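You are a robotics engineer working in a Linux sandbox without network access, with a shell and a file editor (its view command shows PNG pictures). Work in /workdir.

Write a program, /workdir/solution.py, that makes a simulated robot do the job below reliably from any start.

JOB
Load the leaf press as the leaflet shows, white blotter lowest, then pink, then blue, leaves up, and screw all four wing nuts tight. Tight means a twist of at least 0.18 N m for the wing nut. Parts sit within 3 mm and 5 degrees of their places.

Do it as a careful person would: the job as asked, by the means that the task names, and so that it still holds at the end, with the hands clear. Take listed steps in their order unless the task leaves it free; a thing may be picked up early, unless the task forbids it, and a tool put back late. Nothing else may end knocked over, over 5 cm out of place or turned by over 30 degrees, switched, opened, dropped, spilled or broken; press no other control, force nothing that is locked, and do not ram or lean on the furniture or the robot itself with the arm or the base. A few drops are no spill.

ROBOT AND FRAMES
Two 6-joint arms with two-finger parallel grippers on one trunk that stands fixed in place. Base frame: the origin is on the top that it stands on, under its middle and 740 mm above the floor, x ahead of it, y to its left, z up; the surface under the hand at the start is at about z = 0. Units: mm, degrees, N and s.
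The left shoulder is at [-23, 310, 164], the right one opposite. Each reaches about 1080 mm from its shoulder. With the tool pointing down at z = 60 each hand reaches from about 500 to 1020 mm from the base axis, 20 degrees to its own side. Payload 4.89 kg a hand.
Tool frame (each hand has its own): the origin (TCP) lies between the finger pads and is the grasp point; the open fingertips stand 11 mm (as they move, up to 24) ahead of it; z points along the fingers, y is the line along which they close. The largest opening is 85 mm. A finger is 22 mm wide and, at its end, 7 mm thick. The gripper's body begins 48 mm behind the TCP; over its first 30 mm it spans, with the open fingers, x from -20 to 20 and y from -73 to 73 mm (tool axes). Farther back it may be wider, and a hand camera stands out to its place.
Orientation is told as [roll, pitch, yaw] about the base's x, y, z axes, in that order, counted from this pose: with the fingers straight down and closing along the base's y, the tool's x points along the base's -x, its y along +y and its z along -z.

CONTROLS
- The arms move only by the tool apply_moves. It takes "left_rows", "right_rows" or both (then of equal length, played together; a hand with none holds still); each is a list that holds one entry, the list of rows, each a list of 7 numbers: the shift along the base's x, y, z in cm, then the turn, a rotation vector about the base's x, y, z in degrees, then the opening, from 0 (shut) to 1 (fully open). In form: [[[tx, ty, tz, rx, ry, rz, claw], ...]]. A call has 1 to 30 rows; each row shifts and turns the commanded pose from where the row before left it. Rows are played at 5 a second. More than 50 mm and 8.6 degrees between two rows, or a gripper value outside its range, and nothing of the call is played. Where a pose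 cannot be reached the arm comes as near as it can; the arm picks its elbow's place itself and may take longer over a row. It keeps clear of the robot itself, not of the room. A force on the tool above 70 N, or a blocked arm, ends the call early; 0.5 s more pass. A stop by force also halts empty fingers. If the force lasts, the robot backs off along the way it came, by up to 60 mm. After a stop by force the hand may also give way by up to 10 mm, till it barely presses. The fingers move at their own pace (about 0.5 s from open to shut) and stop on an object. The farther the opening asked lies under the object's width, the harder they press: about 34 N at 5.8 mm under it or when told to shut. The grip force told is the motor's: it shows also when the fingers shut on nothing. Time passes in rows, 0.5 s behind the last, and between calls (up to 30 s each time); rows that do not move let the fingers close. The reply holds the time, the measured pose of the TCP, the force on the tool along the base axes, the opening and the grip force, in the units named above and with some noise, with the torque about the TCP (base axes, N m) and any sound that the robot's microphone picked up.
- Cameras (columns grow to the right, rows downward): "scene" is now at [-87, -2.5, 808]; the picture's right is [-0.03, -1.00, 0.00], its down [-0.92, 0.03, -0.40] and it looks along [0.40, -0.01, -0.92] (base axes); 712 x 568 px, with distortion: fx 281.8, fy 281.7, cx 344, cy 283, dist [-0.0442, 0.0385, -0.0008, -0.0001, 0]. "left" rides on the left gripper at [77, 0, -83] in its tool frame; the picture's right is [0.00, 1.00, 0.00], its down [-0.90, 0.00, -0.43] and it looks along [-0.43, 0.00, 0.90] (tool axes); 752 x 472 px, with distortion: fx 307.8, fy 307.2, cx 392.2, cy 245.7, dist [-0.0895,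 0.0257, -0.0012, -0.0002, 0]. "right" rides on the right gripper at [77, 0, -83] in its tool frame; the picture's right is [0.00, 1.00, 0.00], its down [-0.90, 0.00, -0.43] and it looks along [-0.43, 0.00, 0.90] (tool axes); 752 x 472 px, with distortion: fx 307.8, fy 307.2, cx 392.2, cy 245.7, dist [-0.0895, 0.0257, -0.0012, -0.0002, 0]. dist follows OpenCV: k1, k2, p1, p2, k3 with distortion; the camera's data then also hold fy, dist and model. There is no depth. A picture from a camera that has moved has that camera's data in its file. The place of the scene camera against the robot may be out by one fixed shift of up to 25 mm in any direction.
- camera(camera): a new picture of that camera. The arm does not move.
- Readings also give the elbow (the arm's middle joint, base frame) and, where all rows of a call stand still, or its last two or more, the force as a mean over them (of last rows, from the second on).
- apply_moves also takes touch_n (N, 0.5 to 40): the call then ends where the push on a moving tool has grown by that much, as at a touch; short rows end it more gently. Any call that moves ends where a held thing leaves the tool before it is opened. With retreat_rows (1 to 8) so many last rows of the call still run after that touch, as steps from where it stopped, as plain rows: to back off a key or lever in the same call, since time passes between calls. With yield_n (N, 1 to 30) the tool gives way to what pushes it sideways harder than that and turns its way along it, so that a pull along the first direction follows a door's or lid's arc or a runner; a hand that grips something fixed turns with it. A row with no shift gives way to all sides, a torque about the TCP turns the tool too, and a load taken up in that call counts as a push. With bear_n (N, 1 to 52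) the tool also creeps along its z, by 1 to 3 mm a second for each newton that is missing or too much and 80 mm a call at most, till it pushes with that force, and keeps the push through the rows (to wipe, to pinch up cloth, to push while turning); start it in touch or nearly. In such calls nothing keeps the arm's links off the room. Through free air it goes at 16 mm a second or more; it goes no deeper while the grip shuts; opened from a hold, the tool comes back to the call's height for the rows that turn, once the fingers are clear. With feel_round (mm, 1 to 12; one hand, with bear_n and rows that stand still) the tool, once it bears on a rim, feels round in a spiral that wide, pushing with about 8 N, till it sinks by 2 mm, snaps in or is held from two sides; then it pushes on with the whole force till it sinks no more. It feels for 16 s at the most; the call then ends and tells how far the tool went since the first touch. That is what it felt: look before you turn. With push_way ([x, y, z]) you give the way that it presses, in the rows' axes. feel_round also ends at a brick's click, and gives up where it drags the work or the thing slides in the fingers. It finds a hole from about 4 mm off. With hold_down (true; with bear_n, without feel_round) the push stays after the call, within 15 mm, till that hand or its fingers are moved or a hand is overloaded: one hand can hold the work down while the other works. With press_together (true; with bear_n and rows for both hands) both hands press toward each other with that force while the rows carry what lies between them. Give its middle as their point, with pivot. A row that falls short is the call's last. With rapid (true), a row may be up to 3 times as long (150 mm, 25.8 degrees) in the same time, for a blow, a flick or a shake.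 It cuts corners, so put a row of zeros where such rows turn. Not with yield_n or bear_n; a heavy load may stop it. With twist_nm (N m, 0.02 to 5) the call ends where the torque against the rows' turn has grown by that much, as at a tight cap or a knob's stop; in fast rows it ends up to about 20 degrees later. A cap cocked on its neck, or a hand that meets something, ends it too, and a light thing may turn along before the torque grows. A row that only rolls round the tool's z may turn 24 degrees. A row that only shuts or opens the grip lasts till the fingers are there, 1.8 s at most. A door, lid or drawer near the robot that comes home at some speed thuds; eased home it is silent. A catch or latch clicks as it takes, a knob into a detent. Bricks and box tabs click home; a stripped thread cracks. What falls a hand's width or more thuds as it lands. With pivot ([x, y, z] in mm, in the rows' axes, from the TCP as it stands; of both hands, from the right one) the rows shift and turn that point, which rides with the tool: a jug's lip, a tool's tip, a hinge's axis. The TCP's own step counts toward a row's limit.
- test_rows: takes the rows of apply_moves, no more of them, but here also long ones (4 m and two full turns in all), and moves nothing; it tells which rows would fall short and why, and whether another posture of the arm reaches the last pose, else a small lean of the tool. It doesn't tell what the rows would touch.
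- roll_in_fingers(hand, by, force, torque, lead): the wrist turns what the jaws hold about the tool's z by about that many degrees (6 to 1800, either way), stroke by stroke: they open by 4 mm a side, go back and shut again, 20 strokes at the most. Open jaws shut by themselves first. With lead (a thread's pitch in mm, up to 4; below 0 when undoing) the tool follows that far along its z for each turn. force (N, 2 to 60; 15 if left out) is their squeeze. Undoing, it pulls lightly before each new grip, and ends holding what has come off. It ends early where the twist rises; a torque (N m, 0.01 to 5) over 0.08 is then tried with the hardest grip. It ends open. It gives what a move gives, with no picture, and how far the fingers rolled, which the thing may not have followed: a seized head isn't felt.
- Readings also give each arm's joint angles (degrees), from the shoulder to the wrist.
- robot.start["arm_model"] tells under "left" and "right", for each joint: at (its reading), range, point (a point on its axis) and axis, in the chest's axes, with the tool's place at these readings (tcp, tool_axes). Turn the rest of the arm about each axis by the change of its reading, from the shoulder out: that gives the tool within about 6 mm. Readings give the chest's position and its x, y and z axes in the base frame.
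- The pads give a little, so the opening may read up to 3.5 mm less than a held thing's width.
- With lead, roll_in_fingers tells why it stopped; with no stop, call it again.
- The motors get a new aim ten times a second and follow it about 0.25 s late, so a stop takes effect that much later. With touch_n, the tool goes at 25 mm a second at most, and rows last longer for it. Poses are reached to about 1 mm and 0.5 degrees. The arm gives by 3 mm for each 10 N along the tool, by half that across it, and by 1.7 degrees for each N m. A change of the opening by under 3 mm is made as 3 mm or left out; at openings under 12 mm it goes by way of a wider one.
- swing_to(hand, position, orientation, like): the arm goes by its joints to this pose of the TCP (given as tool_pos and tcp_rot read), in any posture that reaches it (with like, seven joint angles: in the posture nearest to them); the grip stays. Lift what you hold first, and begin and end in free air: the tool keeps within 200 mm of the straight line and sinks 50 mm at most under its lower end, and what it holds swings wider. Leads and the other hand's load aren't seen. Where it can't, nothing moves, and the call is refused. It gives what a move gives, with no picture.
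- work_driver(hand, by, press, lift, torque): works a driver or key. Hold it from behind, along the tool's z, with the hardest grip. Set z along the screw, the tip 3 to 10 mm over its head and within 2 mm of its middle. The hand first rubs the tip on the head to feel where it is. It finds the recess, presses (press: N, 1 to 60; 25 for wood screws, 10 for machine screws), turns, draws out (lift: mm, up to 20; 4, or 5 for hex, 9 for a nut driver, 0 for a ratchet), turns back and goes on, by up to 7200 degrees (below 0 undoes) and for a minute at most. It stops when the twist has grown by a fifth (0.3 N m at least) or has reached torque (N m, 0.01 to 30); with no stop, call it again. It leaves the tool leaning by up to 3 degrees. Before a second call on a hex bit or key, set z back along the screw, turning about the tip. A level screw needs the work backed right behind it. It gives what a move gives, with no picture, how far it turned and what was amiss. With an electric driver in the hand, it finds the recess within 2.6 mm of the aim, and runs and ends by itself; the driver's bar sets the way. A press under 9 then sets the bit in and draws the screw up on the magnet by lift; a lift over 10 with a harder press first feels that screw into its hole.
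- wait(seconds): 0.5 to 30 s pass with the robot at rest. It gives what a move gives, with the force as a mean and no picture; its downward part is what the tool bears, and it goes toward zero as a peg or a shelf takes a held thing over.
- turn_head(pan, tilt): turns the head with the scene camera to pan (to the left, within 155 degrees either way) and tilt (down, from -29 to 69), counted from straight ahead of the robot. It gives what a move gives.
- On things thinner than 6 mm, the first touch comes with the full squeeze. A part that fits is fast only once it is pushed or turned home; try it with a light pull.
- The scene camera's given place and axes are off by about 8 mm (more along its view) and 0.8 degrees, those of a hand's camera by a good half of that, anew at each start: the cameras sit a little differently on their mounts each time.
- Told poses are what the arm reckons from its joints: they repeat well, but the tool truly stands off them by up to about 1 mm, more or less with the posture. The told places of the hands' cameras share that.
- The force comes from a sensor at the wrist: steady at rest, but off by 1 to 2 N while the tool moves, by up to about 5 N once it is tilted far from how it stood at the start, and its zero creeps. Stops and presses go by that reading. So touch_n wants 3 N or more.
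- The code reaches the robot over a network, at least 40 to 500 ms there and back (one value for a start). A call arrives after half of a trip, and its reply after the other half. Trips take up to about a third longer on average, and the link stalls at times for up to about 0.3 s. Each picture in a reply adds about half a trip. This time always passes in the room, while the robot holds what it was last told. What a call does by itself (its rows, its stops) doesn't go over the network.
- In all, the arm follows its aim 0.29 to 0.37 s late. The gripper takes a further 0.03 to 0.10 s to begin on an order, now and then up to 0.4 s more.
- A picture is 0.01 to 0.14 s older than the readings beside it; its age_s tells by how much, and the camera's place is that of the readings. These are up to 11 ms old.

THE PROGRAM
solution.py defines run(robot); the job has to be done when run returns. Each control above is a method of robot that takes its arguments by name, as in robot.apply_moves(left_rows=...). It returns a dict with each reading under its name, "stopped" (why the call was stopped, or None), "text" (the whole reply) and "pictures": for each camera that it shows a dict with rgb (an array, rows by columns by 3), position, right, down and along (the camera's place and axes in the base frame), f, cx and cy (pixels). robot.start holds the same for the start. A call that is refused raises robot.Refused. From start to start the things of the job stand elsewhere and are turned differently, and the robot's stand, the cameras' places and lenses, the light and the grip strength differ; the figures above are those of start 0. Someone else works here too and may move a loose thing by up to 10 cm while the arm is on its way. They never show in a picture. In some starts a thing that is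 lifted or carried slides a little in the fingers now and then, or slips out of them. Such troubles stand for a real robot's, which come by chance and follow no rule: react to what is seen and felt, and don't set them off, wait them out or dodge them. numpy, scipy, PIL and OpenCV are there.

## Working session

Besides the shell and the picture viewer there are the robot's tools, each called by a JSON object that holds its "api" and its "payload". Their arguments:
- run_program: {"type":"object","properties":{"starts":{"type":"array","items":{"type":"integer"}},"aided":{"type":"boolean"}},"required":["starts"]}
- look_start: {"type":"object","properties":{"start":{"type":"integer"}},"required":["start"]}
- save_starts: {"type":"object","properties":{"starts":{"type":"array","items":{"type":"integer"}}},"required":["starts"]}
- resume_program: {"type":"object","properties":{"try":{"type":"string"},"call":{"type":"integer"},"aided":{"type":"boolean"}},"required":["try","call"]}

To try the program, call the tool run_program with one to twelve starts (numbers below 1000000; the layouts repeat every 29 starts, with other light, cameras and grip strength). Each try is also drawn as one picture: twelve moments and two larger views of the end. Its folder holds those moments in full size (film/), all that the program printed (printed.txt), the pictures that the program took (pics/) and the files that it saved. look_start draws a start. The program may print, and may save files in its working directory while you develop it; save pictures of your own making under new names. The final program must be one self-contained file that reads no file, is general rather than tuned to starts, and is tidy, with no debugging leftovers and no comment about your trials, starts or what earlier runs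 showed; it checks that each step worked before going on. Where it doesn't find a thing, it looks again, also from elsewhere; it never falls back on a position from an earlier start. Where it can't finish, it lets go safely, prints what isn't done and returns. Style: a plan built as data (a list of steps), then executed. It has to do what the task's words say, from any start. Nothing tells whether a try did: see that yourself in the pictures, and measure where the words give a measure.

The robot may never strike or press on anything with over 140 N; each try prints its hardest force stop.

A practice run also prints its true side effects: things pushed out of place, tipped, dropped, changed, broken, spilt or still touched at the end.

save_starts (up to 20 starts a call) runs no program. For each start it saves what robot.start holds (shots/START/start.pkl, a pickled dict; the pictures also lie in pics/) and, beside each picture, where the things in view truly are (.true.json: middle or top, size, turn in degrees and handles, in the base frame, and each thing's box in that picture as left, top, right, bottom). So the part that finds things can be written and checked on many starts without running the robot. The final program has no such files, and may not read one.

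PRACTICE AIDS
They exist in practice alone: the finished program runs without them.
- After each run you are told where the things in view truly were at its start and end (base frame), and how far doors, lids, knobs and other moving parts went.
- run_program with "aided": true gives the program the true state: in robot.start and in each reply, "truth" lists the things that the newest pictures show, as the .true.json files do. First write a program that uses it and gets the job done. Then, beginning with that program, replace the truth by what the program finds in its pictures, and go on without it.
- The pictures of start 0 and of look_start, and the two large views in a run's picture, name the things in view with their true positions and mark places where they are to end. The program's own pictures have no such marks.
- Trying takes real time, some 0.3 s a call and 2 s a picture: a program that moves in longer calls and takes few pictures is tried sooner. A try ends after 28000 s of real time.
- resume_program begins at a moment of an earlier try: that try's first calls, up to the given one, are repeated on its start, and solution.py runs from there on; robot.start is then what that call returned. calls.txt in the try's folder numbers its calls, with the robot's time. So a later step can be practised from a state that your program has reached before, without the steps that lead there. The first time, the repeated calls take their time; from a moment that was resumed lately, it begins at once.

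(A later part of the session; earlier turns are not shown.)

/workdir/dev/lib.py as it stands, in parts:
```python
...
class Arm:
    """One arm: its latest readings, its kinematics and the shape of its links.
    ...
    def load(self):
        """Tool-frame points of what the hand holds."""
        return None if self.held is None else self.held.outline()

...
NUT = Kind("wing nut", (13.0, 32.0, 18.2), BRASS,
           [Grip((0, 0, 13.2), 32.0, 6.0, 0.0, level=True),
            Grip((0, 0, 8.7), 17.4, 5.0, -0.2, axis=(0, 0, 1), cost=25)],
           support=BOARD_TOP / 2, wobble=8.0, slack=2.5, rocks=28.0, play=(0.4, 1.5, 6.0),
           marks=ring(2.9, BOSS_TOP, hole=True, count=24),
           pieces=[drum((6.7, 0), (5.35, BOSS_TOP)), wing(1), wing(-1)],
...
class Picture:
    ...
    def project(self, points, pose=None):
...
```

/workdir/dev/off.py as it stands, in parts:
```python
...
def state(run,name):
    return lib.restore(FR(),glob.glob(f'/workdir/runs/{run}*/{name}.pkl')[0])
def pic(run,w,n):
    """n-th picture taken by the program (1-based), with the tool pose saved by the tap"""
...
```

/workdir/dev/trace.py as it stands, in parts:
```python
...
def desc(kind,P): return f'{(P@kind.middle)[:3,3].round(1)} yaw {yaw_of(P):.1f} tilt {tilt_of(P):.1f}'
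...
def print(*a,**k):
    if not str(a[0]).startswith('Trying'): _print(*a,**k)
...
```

View /workdir/runs/064_start56/film.png

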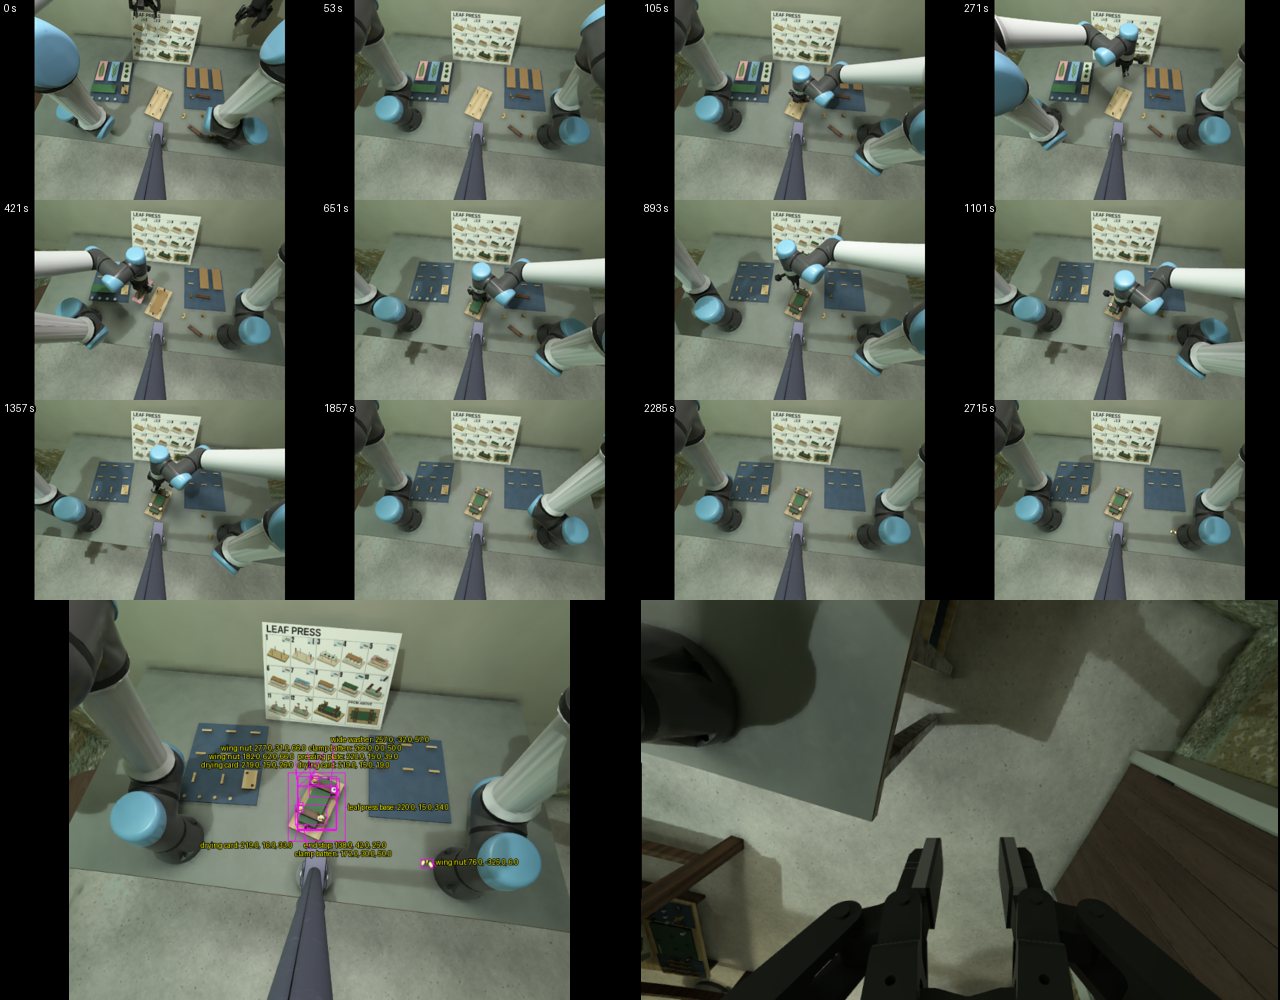

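```bash
cd /workdir && awk '$1>=1015 && $1<=1200' runs/064_start56/log.txt | cut -c1-400; grep -n "candidate\|found" runs/064_start56/log.txt | head; cat dev/off.py; cat > /tmp/q.py <<'EOF'
from off import *
w=state('064_start56','s21')
for p in w.bench.loose: print(p.kind.name, desc(p.kind,p.pose), p.strayed)
w=state('064_start56','s3')
for p in w.bench.loose:
    if p.kind is NUT: print(p.kind.name, desc(p.kind,p.pose), p.strayed)
EOF
dev/py /tmp/q.py
```

```text
1015 p163 stopped: stopped in row 5 (left hand): the torque grew by the amount asked; the commanded pose is now the measured one 3.3 19.7
1015 p163 stroke 48/180 tip 70.1 3.3 [0.1 -0.5 1.3] -0.15 True 
1017 p163 1787s saved s21
1017 p163 STEP 21 run down: wing nut at (-50.0, 33.0), 63 mm up
1017 p163 move [451.8 -747.6 6.5] yaw 172.3 tilt 91.4 right 32 False 1 0
1023 p164 refit free 0.50 hover -0.9 rest 0.43
1023 p164 seen 1 [450.9 -748.6 6.3] yaw -129.6 tilt 88.0 q 0.53 s 1.00 c 0.45
1023 p164 TROUBLE the wing nut is not where it was
1029 p166 refit free 0.42 hover -3.8 rest 0.36
1029 p166 refit free 0.10 hover 7.2 rest 0.06
1029 p166 refit free 0.35 hover -0.3 rest 0.40
1029 p166 refit free 0.05 hover 7.6 rest 0.02
1029 p166 refit free 0.09 hover 5.6 rest 0.07
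1029 p166 refit free 0.46 hover 0.3 rest 0.37
1029 p166 refit free 0.08 hover -3.0 rest 0.04
1029 p166 refit free 0.01 hover 4.2 rest 0.00
1029 p166 refit free 0.10 hover 7.2 rest 0.06
1029 p166 refit free 0.06 hover -2.4 rest 0.05
1029 p166 refit free 0.01 hover 1.3 rest 0.00
1029 p166 candidate wing nut 0.7 None
1033 p167 candidate wing nut 0.7 None
1033 p167 refit free 0.05 hover 1.6 rest 0.05
1033 p167 refit free 0.01 hover -2.6 rest 0.00
1033 p167 refit free 0.07 hover -4.4 rest 0.07
1033 p167 refit free 0.00 hover 9.7 rest 0.00
1033 p167 refit free 0.01 hover 3.3 rest 0.01
1033 p167 refit free 0.06 hover 8.9 rest 0.04
1033 p167 refit free 0.02 hover -5.1 rest 0.01
1033 p167 refit free 0.01 hover -2.3 rest 0.01
1033 p167 refit free 0.02 hover 5.6 rest 0.01
1033 p167 refit free 0.01 hover 5.5 rest 0.01
1033 p167 refit free 0.01 hover -4.9 rest 0.00
1033 p167 candidate wing nut 0.7 None
1036 p168 refit free 0.01 hover 2.4 rest 0.01
1036 p168 refit free 0.06 hover -2.6 rest 0.05
1036 p168 refit free 0.01 hover 3.0 rest 0.01
1036 p168 refit free 0.05 hover -7.0 rest 0.04
1036 p168 refit free 0.02 hover -0.6 rest 0.01
1036 p168 refit free 0.00 hover 7.7 rest 0.00
1036 p168 refit free 0.06 hover -3.2 rest 0.04
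1036 p168 refit free 0.04 hover 8.1 rest 0.04
1036 p168 refit free 0.01 hover 1.0 rest 0.01
1036 p168 refit free 0.01 hover 2.7 rest 0.00
1036 p168 refit free 0.02 hover -1.4 rest 0.02
1036 p168 refit free 0.05 hover -4.4 rest 0.04
1036 p168 candidate wing nut 0.7 None
1036 p168 refit free 0.10 hover 5.6 rest 0.07
1036 p168 refit free 0.44 hover -3.5 rest 0.43
1036 p168 refit free 0.11 hover 7.4 rest 0.05
1036 p168 refit free 0.14 hover 4.6 rest 0.12
1036 p168 refit free 0.08 hover -6.4 rest 0.05
1036 p168 refit free 0.00 hover 8.4 rest 0.00
1036 p168 refit free 0.46 hover -4.3 rest 0.42
1036 p168 refit free 0.28 hover 1.3 rest 0.26
1036 p168 refit free 0.06 hover 9.2 rest 0.05
1036 p168 refit free 0.10 hover 8.5 rest 0.05
1036 p168 refit free 0.16 hover -2.4 rest 0.14
1036 p168 refit free 0.15 hover 3.6 rest 0.10
1036 p168 candidate wing nut 0.7 None
1039 p169 refit free 0.54 hover -6.9 rest 0.45
1039 p169 refit free 0.44 hover 3.9 rest 0.39
1039 p169 refit free 0.32 hover 1.1 rest 0.42
1039 p169 refit free 0.44 hover -1.7 rest 0.42
1039 p169 refit free 0.35 hover 0.1 rest 0.35
1039 p169 refit free 0.42 hover -7.0 rest 0.37
1039 p169 refit free 0.45 hover 5.1 rest 0.37
1039 p169 refit free 0.49 hover -0.7 rest 0.38
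1039 p169 refit free 0.39 hover -3.7 rest 0.20
1039 p169 refit free 0.50 hover -3.3 rest 0.37
1039 p169 refit free 0.27 hover -3.8 rest 0.25
1039 p169 refit free 0.31 hover -1.3 rest 0.30
1039 p169 refit free 0.51 hover -1.7 rest 0.44
1039 p169 refit free 0.56 hover -2.6 rest 0.49
1039 p169 refit free 0.33 hover -1.5 rest 0.27
1039 p169 refit free 0.43 hover 7.7 rest 0.43
1039 p169 refit free 0.49 hover -3.8 rest 0.38
1039 p169 refit free 0.52 hover -4.0 rest 0.39
1039 p169 candidate wing nut 0.7 None
1039 p169 refit free 0.00 hover 0.5 rest 0.00
1039 p169 refit free 0.01 hover 3.6 rest 0.00
1039 p169 refit free 0.01 hover -1.7 rest 0.01
1039 p169 refit free 0.01 hover 4.5 rest 0.01
1039 p169 refit free 0.01 hover 2.2 rest 0.01
1039 p169 refit free 0.01 hover 8.1 rest 0.01
1039 p169 candidate wing nut 0.7 None
1043 p170 refit free 0.01 hover 7.8 rest 0.01
1043 p170 refit free 0.55 hover -3.3 rest 0.51
1043 p170 refit free 0.50 hover 0.1 rest 0.54
1043 p170 refit free 0.16 hover 9.8 rest 0.12
1043 p170 refit free 0.12 hover 7.0 rest 0.05
1043 p170 refit free 0.02 hover -1.7 rest 0.03
1043 p170 refit free 0.28 hover 12.8 rest 0.16
1043 p170 refit free 0.53 hover -1.6 rest 0.57
1043 p170 refit free 0.08 hover 7.3 rest 0.05
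1043 p170 refit free 0.23 hover 4.4 rest 0.15
1043 p170 refit free 0.08 hover 1.9 rest 0.06
1043 p170 refit free 0.01 hover 5.3 rest 0.01
1043 p170 refit free 0.16 hover -3.0 rest 0.14
1043 p170 refit free 0.08 hover 1.0 rest 0.09
1043 p170 refit free 0.18 hover -6.1 rest 0.10
1043 p170 refit free 0.30 hover -4.6 rest 0.32
1043 p170 refit free 0.16 hover 3.5 rest 0.10
1043 p170 refit free 0.36 hover 5.0 rest 0.31
1043 p170 candidate wing nut 0.7 None
1043 p170 refit free 0.01 hover 7.3 rest 0.01
1043 p170 refit free 0.50 hover 7.2 rest 0.49
1043 p170 refit free 0.53 hover 3.1 rest 0.43
1043 p170 refit free 0.18 hover 2.6 rest 0.17
1043 p170 refit free 0.10 hover 6.2 rest 0.07
1043 p170 refit free 0.04 hover 7.4 rest 0.02
1043 p170 refit free 0.32 hover 11.2 rest 0.22
1043 p170 refit free 0.51 hover 2.1 rest 0.40
1043 p170 refit free 0.09 hover 3.4 rest 0.08
1043 p170 refit free 0.33 hover 8.5 rest 0.17
1043 p170 refit free 0.08 hover -6.6 rest 0.07
1043 p170 refit free 0.02 hover -5.5 rest 0.01
1043 p170 refit free 0.39 hover 4.3 rest 0.27
1043 p170 refit free 0.48 hover -6.4 rest 0.46
1043 p170 refit free 0.32 hover 5.4 rest 0.37
1043 p170 refit free 0.46 hover -2.5 rest 0.47
1043 p170 refit free 0.18 hover -5.6 rest 0.12
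1043 p170 refit free 0.16 hover -2.9 rest 0.16
1043 p170 refit free 0.48 hover -6.1 rest 0.42
1043 p170 refit free 0.49 hover -2.9 rest 0.55
1043 p170 refit free 0.16 hover -2.5 rest 0.16
1043 p170 refit free 0.24 hover -3.5 rest 0.25
1043 p170 refit free 0.38 hover -3.8 rest 0.24
1043 p170 refit free 0.51 hover -2.5 rest 0.35
1043 p170 candidate wing nut 0.7 None
1102 p188 refit free 0.88 hover 0.8 rest 0.90
1102 p188 refit free 0.88 hover 0.7 rest 0.90
1102 p188 refit free 0.90 hover 0.1 rest 0.90
1102 p188 refit free 0.90 hover 0.2 rest 0.90
1102 p188 refit free 0.41 hover -1.8 rest 0.41
1102 p188 candidate wing nut 0.9 [46.9 -311.4 6.9] yaw -174.9 tilt 88.0
1105 p189 press [219.4 15.3 6.8] yaw 162.0 tilt 0.0 q 0.99 s 0.52 c 0.95
1105 p189 move [46.9 -311.4 6.9] yaw -174.9 tilt 88.0 left -18 False 2 1
1112 p189 vetoed
1112 p189 move [46.9 -311.4 6.9] yaw -174.9 tilt 88.0 right -32 False 2 1
1118 p189 vetoed
1118 p189 move [46.9 -311.4 6.9] yaw -174.9 tilt 88.0 right 40 False 2 1
1123 p190 refit free 0.91 hover -3.3 rest 0.86
1123 p190 seen 1 [47.1 -311.6 7.] yaw -159.1 tilt 84.9 q 0.86 s 1.00 c 0.95
1127 p190 TROUBLE there is no clear way for the right hand
1130 p191 press [219.7 15.2 6.8] yaw 162.0 tilt 0.0 q 0.97 s 0.51 c 0.99
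1130 p191 move [47.1 -311.6 7.] yaw -159.1 tilt 84.9 left -18 False 2 1
1137 p191 vetoed
1137 p191 move [47.1 -311.6 7.] yaw -159.1 tilt 84.9 right -32 False 2 1
1143 p191 vetoed
1143 p191 move [47.1 -311.6 7.] yaw -159.1 tilt 84.9 right 32 False 2 1
1147 p191 vetoed
1147 p191 SHOVE [47.1 -311.6 7.] yaw -159.1 tilt 84.9 right [95.7 95.7 0.] 39.99999999999997
1151 p191 SHOVE [47.1 -311.6 7.] yaw -159.1 tilt 84.9 right [95.7 95.7 0.] 39.99999999999997
1155 p191 SHOVE [47.1 -311.6 7.] yaw -159.1 tilt 84.9 right [74.5 74.5 0.] 58.0
1159 p191 SHOVE [47.1 -311.6 7.] yaw -159.1 tilt 84.9 left [121.3 50.2 0.] 24.99999999999997
1167 p191 SHORT left [27.3 -319.5 48.1] [7.1 -17.7 -39.] [0.2 -0.3 0.2] q [84.8 32.6 98.2 155.1 96.9 15.8] other [-99.9 -12.3 107.7 95.5 90. -19.8] own [7.8 36.7] left hand would fall short: row 1 (row 1: the arm would meet the robot's body; short by 43.0 mm and 0.0 degrees; no clear posture reaches the last pose from here)
1167 p191 TROUBLE the left hand fell short
1174 p193 refit free 0.89 hover -0.5 rest 0.89
1174 p193 refit free 0.89 hover -0.3 rest 0.89
1174 p193 refit free 0.47 hover -4.3 rest 0.30
1174 p193 refit free 0.91 hover -0.8 rest 0.89
1174 p193 refit free 0.89 hover -0.7 rest 0.89
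1174 p193 candidate wing nut 0.89 [46.7 -311.7 6.1] yaw -26.6 tilt 92.5
1177 p194 press [219.6 15. 6.3] yaw 162.0 tilt 0.0 q 1.00 s 0.51 c 0.99
1177 p194 move [46.7 -311.7 6.1] yaw -26.6 tilt 92.5 right -32 False 2 1
1184 p195 refit free 0.86 hover -1.1 rest 0.81
1184 p195 seen 1 [46.4 -311.3 6.6] yaw -54.2 tilt 90.1 q 0.81 s 1.00 c 0.98
1188 p195 TROUBLE there is no clear way for the right hand
1191 p196 press [219.5 15.2 6.5] yaw 161.9 tilt 0.0 q 1.00 s 0.52 c 0.99
1191 p196 move [46.4 -311.3 6.6] yaw -54.2 tilt 90.1 right 40 False 2 1
1196 p197 refit free 0.89 hover -1.4 rest 0.89
1196 p197 seen 1 [47. -311.4 7.3] yaw -164.0 tilt 82.8 q 0.89 s 1.00 c 0.96
1200 p197 TROUBLE there is no clear way for the right hand
12:87 p22 candidate wing nut 0.65 [451.8 -747.6 6.5] yaw 172.3 tilt 91.4
13:87 p22 found {}
443:1029 p166 candidate wing nut 0.7 None
444:1033 p167 candidate wing nut 0.7 None
456:1033 p167 candidate wing nut 0.7 None
469:1036 p168 candidate wing nut 0.7 None
482:1036 p168 candidate wing nut 0.7 None
501:1039 p169 candidate wing nut 0.7 None
508:1039 p169 candidate wing nut 0.7 None
527:1043 p170 candidate wing nut 0.7 None
"""offline helpers: load a run's state and pictures"""
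import sys,glob; sys.path.insert(0,'/workdir/dev')
from viz import *
import lib
exec(open('/workdir/dev/trace.py').read(),lib.__dict__); lib.Tap.calls=0
class FR: start=None
def state(run,name):
    return lib.restore(FR(),glob.glob(f'/workdir/runs/{run}*/{name}.pkl')[0])
def pic(run,w,n):
    """n-th picture taken by the program (1-based), with the tool pose saved by the tap"""
    d=glob.glob(f'/workdir/runs/{run}*')[0]
    f=sorted((x for x in glob.glob(d+'/pics/*.png') if not x.split('/')[-1].startswith('000')),key=lambda x:int(x.split('/')[-1].split('_')[0]))[n-1]
    j=json.load(open(f[:-3]+'json')); j['rgb']=cv2.imread(f)[...,::-1]
    arm=copy.copy(w.rig.arms[f.endswith('right.png')])
    T=np.eye(4); T[:3]=np.stack([j[k] for k in('right','down','along','position')],1)
    C=np.eye(4); s,c=np.sin(np.radians(25.6)),np.cos(np.radians(25.6)); C[:3]=np.array([[0,1,0],[-c,0,-s],[-s,0,c],[77,0,-83]]).T
    arm.pose=T@inverse(C)
    try:
        L=pickle.load(open(d+'/pics.pkl','rb'))[n-1]; arm.pose,arm.opening=L[:2]; j.update(L[2])
    except Exception: pass
    p=Picture(j,arm); p.file=f; return p
def moves(run):
    out=[]
    with open(glob.glob(f'/workdir/runs/{run}*/moves.pkl')[0],'rb') as h:
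        while True:
            try: out.append(pickle.load(h))
            except EOFError: return out
def replay(m,w):
    n,k,poses,out=m; i=int('right_rows' in k); arm=w.rig.arms[i]; P=poses[i]; L=[]
    for r in k[arm.name+'_rows'][0]:
        Q=turn(np.array(r[3:6]))@P; Q[:3,3]=P[:3,3]+10*np.array(r[:3]); P=Q; L.append(P)
    return arm,L
wing nut [ 451.8 -747.6    6.5] yaw 172.3 tilt 91.4 False
wing nut [ 151.7 -149.     5.8] yaw -83.6 tilt 95.3 False
wing nut [ 284.4 -190.9   12.7] yaw 39.1 tilt 90.1 False
wing nut [ 165.3 -265.6    7.2] yaw -22.1 tilt 86.5 False
wing nut [ 451.8 -747.6    6.5] yaw 172.3 tilt 91.4 False
```

```bash
cd /workdir && ls runs/064_start56/pics | sed -n '185,200p'; ls shots/27 shots/27/pics 2>/dev/null; cat > /tmp/q.py <<'EOF'
from off import *
w=state('064_start56','s21')
ims=[]
for n in (188,190,193,195):
    p=pic('064_start56',w,n); im=np.uint8(p.rgb).copy()
    u=p.project(np.array([47,-311,6.])); print(n,u,p.file)
    ims.append(im)
cv2.imwrite('/tmp/v.png',np.vstack([np.hstack(ims[:2]),np.hstack(ims[2:])])[...,::-1])
T=pickle.load(open('dev/truth.pkl','rb'))
for t in T[27][1]:
    if 'nut' in str(t): print(t)
L=pickle.load(open('dev/layouts.pkl','rb'))
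for s in range(29):
    out=[]
    for k,P,i in L[s]:
        if k in(9,6):
            m=P[:3,3]; d=min(np.hypot(m[0]+23,abs(m[1])-310),999); d0=np.hypot(*m[:2])
            if d<200 or d0<170: out.append(('nut' if k==9 else 'bat',m.round().tolist(),round(d),round(d0)))
    print(s,sum(k==9 for k,_,_ in L[s]),out)
EOF
dev/py /tmp/q.py
```

```text
1574_right.json
1574_right.png
1587_right.json
1587_right.png
159_left.json
159_left.png
162_left.json
162_left.png
172_left.json
172_left.png
177_left.json
177_left.png
180_left.json
180_left.png
188_left.json
188_left.png
shots/27:
pics
start.pkl

shots/27/pics:
000_left.json
000_left.png
000_left.true.json
000_right.json
000_right.png
000_right.true.json
000_scene.json
000_scene.png
000_scene.true.json
188 [389.  211.4] /workdir/runs/064_start56/pics/1167_right.png
190 [292.9 225.8] /workdir/runs/064_start56/pics/1188_right.png
193 [389.6 204.5] /workdir/runs/064_start56/pics/1240_left.png
195 [287.9 215.3] /workdir/runs/064_start56/pics/1250_right.png
{'name': 'wing nut', 'centre': [166.0, -266.0, 7.0], 'size': [32.0, 13.0, 18.0], 'yaw': 34.0, 'tilt': 90, 'foot_top_z': [0.0, 13.0]}
{'name': 'wing nut', 'centre': [285.0, -191.0, 13.0], 'size': [32.0, 13.0, 18.0], 'yaw': 32.0, 'tilt': 90, 'foot_top_z': [6.0, 19.0]}
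{'name': 'wing nut', 'centre': [47.0, -312.0, 7.0], 'size': [32.0, 13.0, 18.0], 'yaw': -69.0, 'tilt': 90, 'foot_top_z': [0.0, 13.0]}
0 4 [('bat', [95.0, -274.0, 5.0], 124, 290)]
1 4 [('nut', [66.0, -63.0, 6.0], 262, 91)]
2 4 [('nut', [22.0, -272.0, 8.0], 59, 272)]
3 4 [('bat', [130.0, -52.0, -1.0], 300, 140), ('nut', [94.0, 29.0, 12.0], 305, 98)]
4 4 [('nut', [94.0, -158.0, 9.0], 192, 184), ('nut', [152.0, 21.0, 8.0], 338, 154)]
5 4 []
6 4 [('bat', [93.0, -80.0, -2.0], 258, 123), ('nut', [137.0, 64.0, 8.0], 293, 152), ('nut', [112.0, 7.0, 7.0], 332, 112)]
7 4 [('nut', [164.0, -12.0, 9.0], 351, 164), ('nut', [44.0, -72.0, 9.0], 248, 84)]
8 4 [('nut', [62.0, -75.0, 8.0], 250, 98), ('nut', [116.0, -43.0, 11.0], 301, 123)]
9 4 [('bat', [120.0, -244.0, 5.0], 158, 272), ('bat', [163.0, -361.0, 4.0], 193, 396), ('nut', [51.0, -308.0, 11.0], 74, 312)]
10 4 [('nut', [31.0, -155.0, 5.0], 164, 158)]
11 4 [('bat', [15.0, -185.0, -1.0], 131, 185), ('nut', [151.0, -260.0, 9.0], 181, 301), ('nut', [60.0, -290.0, 9.0], 85, 296)]
12 4 [('bat', [94.0, -106.0, -1.0], 235, 142), ('nut', [70.0, -179.0, 4.0], 161, 192)]
13 4 [('nut', [123.0, -60.0, 7.0], 290, 137), ('nut', [117.0, 22.0, 3.0], 320, 119)]
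14 4 [('bat', [103.0, 46.0, 4.0], 292, 113), ('bat', [89.0, -94.0, -3.0], 243, 130), ('nut', [50.0, -168.0, 6.0], 160, 175)]
15 4 []
16 4 [('bat', [113.0, -207.0, 1.0], 171, 236)]
17 4 []
18 4 [('bat', [74.0, -94.0, 2.0], 236, 119), ('nut', [158.0, 55.0, 5.0], 313, 167)]
19 4 [('bat', [114.0, -44.0, 7.0], 299, 122), ('nut', [44.0, -99.0, 14.0], 222, 108)]
20 4 [('nut', [141.0, 28.0, 14.0], 327, 144), ('nut', [38.0, -122.0, 15.0], 198, 128), ('nut', [68.0, -64.0, 17.0], 262, 93), ('nut', [137.0, -53.0, 11.0], 303, 147)]
21 4 [('nut', [113.0, 41.0, 12.0], 302, 120)]
22 4 [('bat', [110.0, 27.0, 2.0], 313, 113), ('nut', [55.0, -101.0, 12.0], 223, 115), ('nut', [153.0, -27.0, 10.0], 333, 155)]
23 4 [('bat', [81.0, -282.0, 9.0], 107, 294), ('nut', [163.0, -298.0, 10.0], 187, 340)]
24 4 [('bat', [119.0, 35.0, 5.0], 309, 124), ('bat', [120.0, -116.0, -1.0], 241, 167)]
25 4 [('nut', [95.0, -27.0, 5.0], 307, 99), ('nut', [107.0, 39.0, 6.0], 300, 114)]
26 4 [('bat', [123.0, 55.0, 3.0], 294, 134)]
27 4 [('bat', [79.0, -214.0, 6.0], 140, 229), ('nut', [161.0, -265.0, 9.0], 190, 310), ('nut', [65.0, -305.0, 9.0], 88, 312)]
28 4 []
```

View /tmp/v.png

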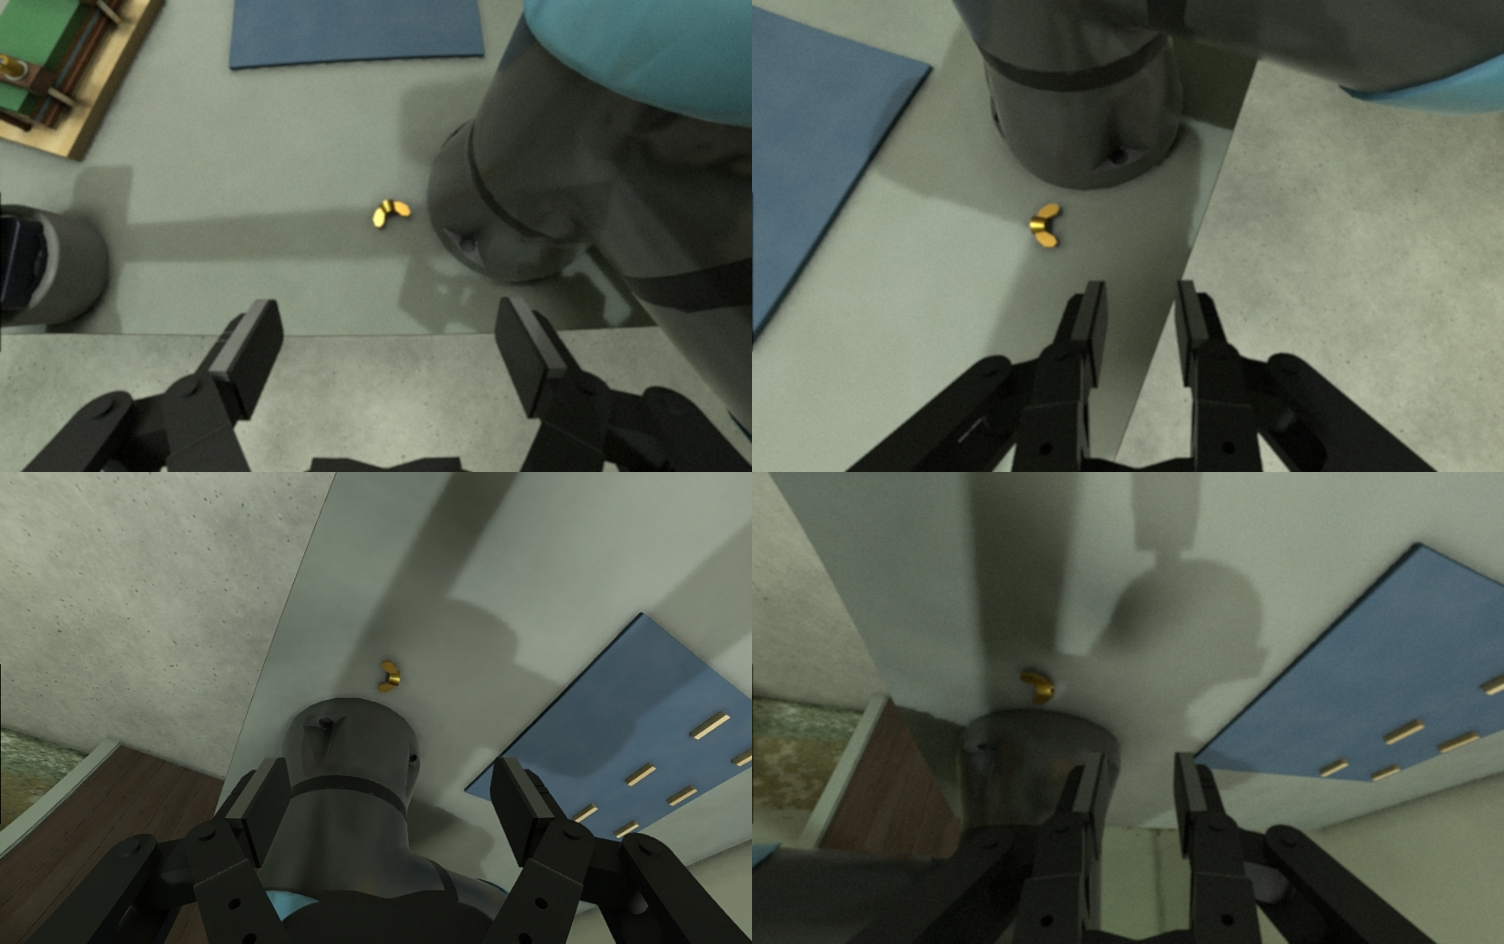

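```bash
cd /workdir && cat > /tmp/q.py <<'EOF'
from off import *
w=state('064_start56','s21')
for a in w.rig.arms: print(a.name,a.root,a.side,a.shoulder_out,a.wrist_out,a.upper,a.fore,a.knuckle,a.hand,a.limits.tolist())
for s in (0,2,9,11,27,5):
    st=pickle.load(open(f'shots/{s}/start.pkl','rb')); print(s,Arm('right',st).root, st['chest position'])
EOF
dev/py /tmp/q.py; grep -o "(row [0-9]*: [^;)]*" dev/shorts.txt | sed 's/row [0-9]*//' | sort | uniq -c; ls dev; ls runs/035*; cat dev/n1.py; grep -l probe dev/*.py
```

```text
left [ 60.3 420.1 163.9] -1.0 137.95588 134.02236 425.09222689630826 391.9502389296458 99.98268000000002 242.02211000000003 [[-170.0, 170.0], [-95.0, 112.0], [2.0, 164.0], [-66.0, 273.0], [-170.0, 170.0], [-175.0, 175.0]]
right [  60.3 -419.9  163.9] 1.0 138.03189 133.96233 425.03113997003845 391.962786386132 99.98108999999997 242.01669 [[-170.0, 170.0], [-95.0, 112.0], [2.0, 164.0], [-66.0, 273.0], [-170.0, 170.0], [-175.0, 175.0]]
0 [  60.  -420.   164.1] [-0.0, -0.0, 164.1]
2 [  60. -420.  164.] [-0.0, -0.0, 164.0]
9 [  59.8 -420.   164.1] [-0.2, 0.0, 164.1]
11 [  60.1 -420.1  164. ] [0.1, -0.1, 164.0]
27 [  59.8 -420.1  164. ] [-0.2, -0.1, 164.0]
5 [  60.  -419.9  163.9] [0.0, 0.1, 163.9]
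     34 (: the arm would meet the other arm
     13 (: the arm would meet the robot's body
build.sh
cal.py
cal_left.pkl
cal_right.pkl
d8.pkl
drop.py
e1.py
e2.py
e3.py
e4.py
e5.py
e6.py
final.py
fitcol.py
guard.py
guard2.py
hset.py
kin0.py
layouts.pkl
ld.sh
lg.sh
lib.py
mini.py
mk_truth.py
n1.py
nut_test.py
off.py
ov.py
ov2.py
plan_test.py
py
r1.py
r2.py
r3.py
res.sh
shorts.txt
sub.py
trace.py
tri.py
truth.pkl
viz.py
wset.py
x1.py
x2.py
x3.py
x4.py
calls.txt
film
film.png
log.txt
printed.txt
probe.pkl
solution.py
ATTEMPTS=12
def run(robot):
    w=Worker(Tap(robot),WANTED); Tap.rig=w.rig
    try:
        for i,step in list(enumerate(PLAN[:3]))+[(18+j,replace(s,skill=Worker.place)) for j,s in enumerate(PLAN[18:22])]:
            log('STEP',i,step)
            if not w.persist(step): print('GAVE UP',i,step); break
            w.rig.play(w.rig.arms[0],[]); save(w,f's{i+1}')
        else: print('ALL DONE')
        w.persist(Worker.recover); w.persist(Worker.withdraw); save(w,'end')
    except Exception: crashed(w)
dev/e3.py
dev/fitcol.py
dev/guard.py
dev/guard2.py
dev/x3.py
```

```bash
cd /workdir && grep -n " move \|SHOVE\|vetoed\|TROUBLE" runs/063_start38/log.txt | grep -n "" | tail -30 | cut -c1-160; cat dev/x3.py dev/guard.py dev/guard2.py; grep "body" dev/shorts.txt | cut -c1-250 | head -20
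```

```text
6:104:241 p53 move [424.5 -369. 16.4] yaw -0.2 tilt 0.4 left 0 False 0 0
7:122:270 p60 move [413.2 271.8 16.3] yaw 6.9 tilt 0.8 left 0 False 0 0
8:140:300 p67 move [424.6 -457. 16.3] yaw -0.1 tilt 0.4 right 0 False 0 0
9:158:333 p74 move [267.5 297.4 19.] yaw 96.8 tilt 0.9 right 0 False 0 0
10:176:366 p81 move [122.4 -243. 8.4] yaw 85.5 tilt 3.0 left 0 False 0 0
11:193:397 p87 move [169. -354.9 9.9] yaw 7.6 tilt 4.8 left -10 False 0 0
12:249:514 p110 move [209.9 202.9 15.] yaw -0.0 tilt 0.3 left 0 False 0 0
13:265:540 p116 move [204. 252.6 15.] yaw -0.0 tilt 0.2 right 0 False 0 0
14:281:573 p122 move [198.5 302.1 15.1] yaw -0.0 tilt 0.6 right 0 False 0 0
15:297:603 p128 move [192.3 351.9 15.1] yaw -0.0 tilt 0.6 right -10 False 0 0
16:313:633 p134 move [63.5 -309.7 6.7] yaw -112.8 tilt 90.3 left -18 False 2 1
17:321:649 p136 TROUBLE the wing nut slipped out of the left hand
18:330:659 p139 move [67.9 -303.5 6.7] yaw -108.4 tilt 90.3 left -18 False 2 1
19:338:679 p142 move [136. -174. 6.5] yaw 0.0 tilt 90.0 left 32 False 1 0
20:345:692 p144 TROUBLE the wing nut slipped out of the left hand
21:363:702 p147 move [97.4 -179.4 6.9] yaw 75.5 tilt 90.9 right 40 True 1 0
22:370:726 p150 move [169. -162. 9.] yaw 120.0 tilt 0.0 right 0 False 0 0
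23:409:856 p160 move [311.9 -428.5 12.8] yaw -97.4 tilt 89.3 right 32 False 1 0
24:415:863 p162 move [310.9 -429.9 12.5] yaw 61.6 tilt 90.5 right 40 True 1 0
25:422:884 p165 move [259. -180. 9.] yaw 0.0 tilt 0.0 right 0 False 0 0
26:461:1009 p175 move [186.6 -491.9 6.7] yaw 37.6 tilt 90.2 left -32 False 2 1
27:462:1016 p175 vetoed
28:463:1016 p175 move [186.6 -491.9 6.7] yaw 37.6 tilt 90.2 right 40 False 2 1
29:473:1040 p178 move [142. -267. 6.5] yaw 60.0 tilt 90.0 right 32 False 1 0
30:480:1061 p181 move [178. -162. 9.1] yaw 120.0 tilt 0.0 right 0 False 0 0
31:519:1190 p191 move [261.3 -508.2 7.4] yaw 81.5 tilt 90.8 right -18 False 2 1
32:526:1202 p193 TROUBLE the wing nut slipped out of the right hand
33:530:1213 p196 SHOVE [262.3 -513. 0.] yaw 76.1 tilt 89.2 right [16.8 -40.6 0.] 17.99999999999997
34:539:1231 p199 move [272.9 -533. 6.4] yaw 75.6 tilt 89.7 right 40 True 1 0
35:546:1251 p202 move [142. -285. 9.] yaw -60.0 tilt 0.0 left -10 False 0 0
def run(robot):
    w=Worker(Tap(robot),Counter()); rig=Tap.rig=w.rig; R=np.random.default_rng(1); D=[]; t0=time.time()
    try:
        for a in rig.arms:
            o=rig.other(a); sd=np.sign(a.root[1])
            for pan in PARK_PANS:
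                rig.park(o,pan); a.parking=None
                P=pointing(0); P[:3,3]=(380,sd*100,200); rig.cross(a,P,40,0); oc=o.capsules(o.joints); n=0; t1=time.time()
                while n<330 and time.time()-t1<100:
                    own_side=R.random()<(.75 if pan==100 else .15); c=(a if own_side else o).root
                    r=R.uniform(90,380); an=R.uniform(-1.9,1.9)
                    P=pointing(R.uniform(0,360),R.choice([0,0,0,10,-10,18,-18,25,-25,32,-32,40,-40,50,58])); P[:3,3]=(c[0]+r*np.cos(an),c[1]+r*np.sin(an),R.choice([R.uniform(20,45),R.uniform(20,130)]))
                    q=a.solve(P); op=float(R.choice([19,33,43,69,85]))
                    if q is None or P[0,3]<30 or a.clearance(q,op,None)[1].min()<0: continue
                    own=a.clearance(q,op,oc)[0][0]
                    if not -22<own<22: continue
                    best=None
                    for _ in range(25):
                        S=shift(*R.normal(0,45,2),R.uniform(0,110))@P; qs=a.solve(S)
                        if qs is not None and abs(qs[5]-q[5])<60 and a.clearance(qs,op,oc)[0][0]>26: best=S; break
                    if best is None: continue
                    line=a.from_course(np.linspace(a.to_course(a.joints),a.to_course(qs),14))[1:]
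                    poses=list(a.chain(line)[0])+[P]
                    try: t=robot.test_rows(**{a.name+'_rows':[rows_of(a.pose,poses,op)]})['text']
                    except robot.Refused as e: t='REFUSED '+str(e)
                    D.append((a.name,q,o.joints.copy(),op,own,' '.join(t.split())[:260],qs)); n+=1
                log(a.name,pan,n,round(time.time()-t0)); pickle.dump(D,open('probe.pkl','wb'))
    except Exception: crashed(w)
from viz import *
import glob
D=pickle.load(open(glob.glob('runs/035*/probe.pkl')[0],'rb')); st=pickle.load(open('shots/4/start.pkl','rb')); A={n:Arm(n,st) for n in('left','right')}
G=['sh','ua','el','fa','w1','w2','w3','body','knuck','cam','camarm','box','tip','link','link2']
O=['foot','col','sh','ua']+['o_'+n for n in 'foot col sh ua el fa w1 w2 w3 kn f1 f2 cam'.split()]+['m0','m1','m2','m3','m4']
M=[];ok=[];why=[];own=[]
for name,q,oq,op,ow,t,qs in D:
    if 'every' not in t and 'row 14 (' not in t[:45]: continue
    a=A[name]; o=A['left' if name=='right' else 'right']
    mid,rad,owner,poses,links=a.balls(q,op); mid=mid[0]
    g=np.array(list(owner[owner<9]-2)+[7]*4+[8]*5+[9,10,11,11]+([12]*3+[13]*3+[14])*4)
    S,E,R=[np.concatenate([np.array([l[i][0] if i<2 else l[i] for l in links[:4]]),o.capsules(oq)[i],np.array([m[i] for m in MAST],float)]) for i in range(3)]
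    d=segment_distance(mid,S,E)-R-rad[:,None]
    m=np.array([d[g==k].min(0) for k in range(len(G))]); m[:4,:4]=999; M.append(m); ok.append('every' in t); why.append('other' in t[:80]); own.append(ow)
M=np.array(M); ok=np.array(ok); own=np.array(own); why=np.array(why)
pickle.dump((M,ok,own,G,O),open('/tmp/g.pkl','wb'))
print('now: false ok',((own>0)&~ok).sum(),'false blocked',((own<0)&ok).sum(), 'max own blocked',np.sort(own[~ok])[-8:])
lo=M[ok].min(0); hit=M<np.minimum(lo,60); ex=hit.any((1,2)); print('blocked',(~ok).sum(),'explained',ex.sum())
left=~ok
for _ in range(25):
    c=hit[left].sum(0); i,j=np.unravel_index(c.argmax(),c.shape)
    if c.max()==0: break
    print(G[i],O[j],'lowest ok %.1f'%lo[i,j],'n',c.max(),'p1 %.1f'%np.sort(M[ok][:,i,j])[5]); left=left&~hit[:,i,j]
print('unexplained',left.sum()); import collections
ex=np.minimum(M[left],999)-np.minimum(lo,60); c=collections.defaultdict(list)
for e,m in zip(ex,M[left]): i,j=np.unravel_index(np.where(m<60,e,999).argmin(),e.shape); c[G[i],O[j]].append(round(m[i,j]))
for k,v in sorted(c.items(),key=lambda kv:-len(kv[1]))[:14]: print(k,len(v),np.percentile(v,(0,50,90,100)))
from viz import *
import glob
from scipy.optimize import minimize
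D=[d for f in glob.glob('runs/03*/probe.pkl') for d in pickle.load(open(f,'rb'))]; st=pickle.load(open('shots/4/start.pkl','rb')); A={n:Arm(n,st) for n in('left','right')}
D=[d for d in D if 'every' in d[5] or 'row 14 (' in d[5][:45]]
ok=np.array(['every' in d[5] for d in D]); oth=np.array(['other arm' in d[5][:80] for d in D]); op=np.array([d[3] for d in D])
def L(a,q):
    P,l=a.chain(q); return P[0],np.array([[x[0][0],x[1][0]] for x in l])
T,K=map(np.array,zip(*[L(A[d[0]],d[1]) for d in D])); To,Ko=map(np.array,zip(*[L(A['left' if d[0]=='right' else 'right'],d[2]) for d in D]))
# params: links (s0,s1 extension mm, radius) for foot col sh ua w1 w2 w3 ; hand spheres ; mast
names=['foot','col','sh','ua','el','fa','w1','w2','w3']; r0=[75,60,60,50,55,38,48,46,40]
x0=[]
for r in r0: x0+=[0,0,r+12]
H0=[(0,0,-110,50),(0,45,-65,35),(0,40,-20,25),(0,40,10,20),(83,0,-98,32),(-44,0,-105,25)]
x0+=list(np.ravel(H0)); x0+=[0.,0.,0.]+[0,0,0,25,50, 0,100,-100,810,25]; x0=np.array(x0,float)
def model(x,full=False):
    lp=x[:27].reshape(9,3); H=x[27:51].reshape(6,4); k=x[51:54]; m=x[54:]
    def caps(K):
        u=unit(K[:,:,1]-K[:,:,0]); return K[:,:,0]-lp[:,0,None]*u,K[:,:,1]+lp[:,1,None]*u
    S,E=caps(K); So,Eo=caps(Ko); R=lp[:,2]
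    pts=[];rad=[]
    for i,n in((6,4),(7,4),(8,4)):
        for s in np.linspace(0,1,n): pts.append(S[:,i]+s*(E[:,i]-S[:,i])); rad.append(R[i])
    for j,h in enumerate(H):
        for sg in((1,-1) if 1<=j<=3 else(1,)):
            p=np.tile(h[:3]*(1,sg,1),(len(T),1)); 
            if 1<=j<=3: p[:,1]+=sg*k[j-1]*(op-50)/50
            pts.append(np.einsum('nij,nj->ni',T[:,:3,:3],p)+T[:,:3,3]); rad.append(h[3])
    nb=len(rad)
    for i,n in((3,9),(5,9)):
        for s in np.linspace(0,1,n): pts.append(S[:,i]+s*(E[:,i]-S[:,i])); rad.append(R[i])
    pts=np.stack(pts,1); rad=np.array(rad)
    MS=np.array([[0,0,m[2]],[m[5],0,m[6]]]); ME=np.array([[0,0,m[3]],[m[7],0,m[8]]]); MR=np.array([m[4],m[9]])
    d1=(segment_distance(pts[:,:nb],np.concatenate([S[:,:4],So[:,:4]],1),np.concatenate([E[:,:4],Eo[:,:4]],1))-np.tile(R[:4],2)-rad[:nb,None]).reshape(len(T),-1)
    d2=(segment_distance(pts,MS,ME)-MR-rad[:,None]).reshape(len(T),-1)
    d=np.concatenate([d1,d2],1); mn=d.min(1)
    return (mn,d.argmin(1),d1.shape[1]) if full else mn-1.5*np.log(np.exp(-(d-mn[:,None])/1.5).sum(1))
sg=np.where(ok,1,-1)
x=x0.copy(); sc=np.ones(len(x)); 
for scale in(8,4,2.5):
    def res(x):
        z=np.logaddexp(0,-sg*model(x)/scale); return np.concatenate([np.sqrt(2*np.log1p(z/3)*3+1e-6),(x-x0)/25])
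    x=least_squares(res,x,max_nfev=14,diff_step=None,x_scale=5).x
    mn=model(x,True)[0]; print(scale,'false ok',((mn>0)&~ok).sum(),np.sort(mn[~ok])[[-30,-10,-3,-1]],'false blocked',((mn<0)&ok).sum(),np.sort(mn[ok])[[0,2,10,30]],flush=True)
for n,p in zip(names,x[:27].reshape(9,3)): print(n,p.round(0))
print(x[27:51].reshape(6,4).round(0),x[51:].round(0)); pickle.dump(x,open('/tmp/x.pkl','wb'))
mn,am,n1=model(x,True)
for i in np.argsort(-mn*~ok)[:10]: print(round(mn[i]),(divmod(am[i],8) if am[i]<n1 else ('m',divmod(am[i]-n1,2))),T[i,:3,3].round(),oth[i],D[i][0])
('left', [20.2, -30.8, 158.7, 127.8, 90.3, 66.2], [-100.1, -12.3, 108.0, 95.7, 89.9, 20.6], [20.21416263342519, -29.764426801066513, 159.31340706470277, 129.35512315680356, 90.30400560727182, 66.2152005287203], 12.4, "left hand would fall short: row 
('right', [-5.0, -18.1, 159.0, 129.2, 57.4, 76.7], [-99.9, -12.3, 107.8, 95.6, 90.2, -59.9], [-5.067634428795628, -12.902810121665024, 160.46115177843706, 135.84893333685142, 57.37088663345746, 76.59836348116445], 32.5, "right hand would fall short: 
('left', [21.6, -22.5, 158.9, 136.1, 89.9, -128.9], [-99.8, -12.3, 107.9, 95.8, 90.1, -58.1], [21.631353301226852, -21.202077439179728, 159.38291235165445, 137.9774686179082, 89.90703685724547, -128.86898621434992], 29.5, "left hand would fall short:
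('left', [47.6, 16.4, 125.1, 108.2, 50.3, -135.8], [-100.1, -12.4, 108.0, 95.7, 90.1, -60.4], [47.5213867574725, 20.299342865404086, 126.20826891116475, 113.1866168610799, 50.28632930314632, -135.81541439268827], 28.1, "left hand would fall short: ro
('right', [47.7, 15.7, 122.9, 95.5, 61.4, 28.1], [-99.9, -12.1, 107.6, 95.4, 90.2, -38.7], [47.713282402923596, 19.446270400711402, 124.10421902373908, 100.60720824457535, 61.39356076047933, 28.146885081712814], 28.4, "right hand would fall short: ro
('left', [47.5, 16.1, 125.2, 107.4, 50.4, 43.4], [-100.1, -12.4, 107.9, 95.5, 89.8, 59.8], [47.46966318013162, 20.17843340624477, 126.28067008387025, 112.61131067763642, 50.419379697488864, 43.36661215256826], 28.1, "left hand would fall short: row 1
('left', [47.4, 15.5, 125.9, 108.6, 50.3, -135.7], [-100.1, -12.4, 107.9, 95.5, 89.8, 59.8], [47.35565627378605, 19.741511719315138, 127.0500216611467, 113.92771145445411, 50.35418395896465, -135.69589790937482], 28.4, "left hand would fall short: ro
('right', [47.8, 18.7, 123.6, 99.2, 61.6, -152.8], [-100.0, -12.2, 107.7, 95.4, 90.0, -39.2], [47.830257038037615, 10.522242039792038, 119.83433332066234, 87.29955852837428, 61.6077118560156, -152.8605792768656], 28.4, "right hand would fall short: r
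('right', [47.0, 21.4, 118.6, 87.9, 59.9, 23.0], [-100.0, -12.2, 107.7, 95.4, 90.0, -39.2], [46.97688284875409, 24.829490011084687, 119.51832667917407, 92.19710181109727, 59.89318994522977, 22.98757459968805], 28.1, "right hand would fall short: row 
('right', [-111.5, -1.7, 146.5, 96.7, 106.5, -14.1], [-100.0, -12.1, 107.4, 95.0, 90.0, 60.0], [-111.48333453287141, -2.9156267124096735, 146.0235443374651, 95.08635040473297, 106.45969634083639, -14.050850461078822], 0.0, "right hand would fall shor
('right', [-111.5, -1.7, 146.5, 96.7, 106.5, -14.1], [-100.0, -12.1, 107.4, 95.0, 90.0, 60.0], [-111.50579482145409, -12.630281468605364, 141.2433959460336, 80.59598822795137, 106.47639266194244, -14.066516336358445], 0.0, "right hand would fall shor
('left', [84.8, 32.6, 98.2, 155.1, 96.9, 15.8], [-99.9, -12.3, 107.7, 95.5, 90.0, -19.8], [84.46622905260136, 38.00636678224913, 95.96154852827728, 158.00538467130377, 97.08394380853314, 15.45623244135262], 0.0, "left hand would fall short: row 1 (ro
('right', [48.5, 5.2, 145.5, 94.5, 105.9, -10.3], [-100.1, -12.3, 107.7, 95.4, 89.8, -6.5], [48.41839009099692, 2.848641062493723, 144.87454008584967, 91.57622444903848, 105.8722476669057, -10.33212517807155], 0.0, "right hand would fall short: row 1
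```

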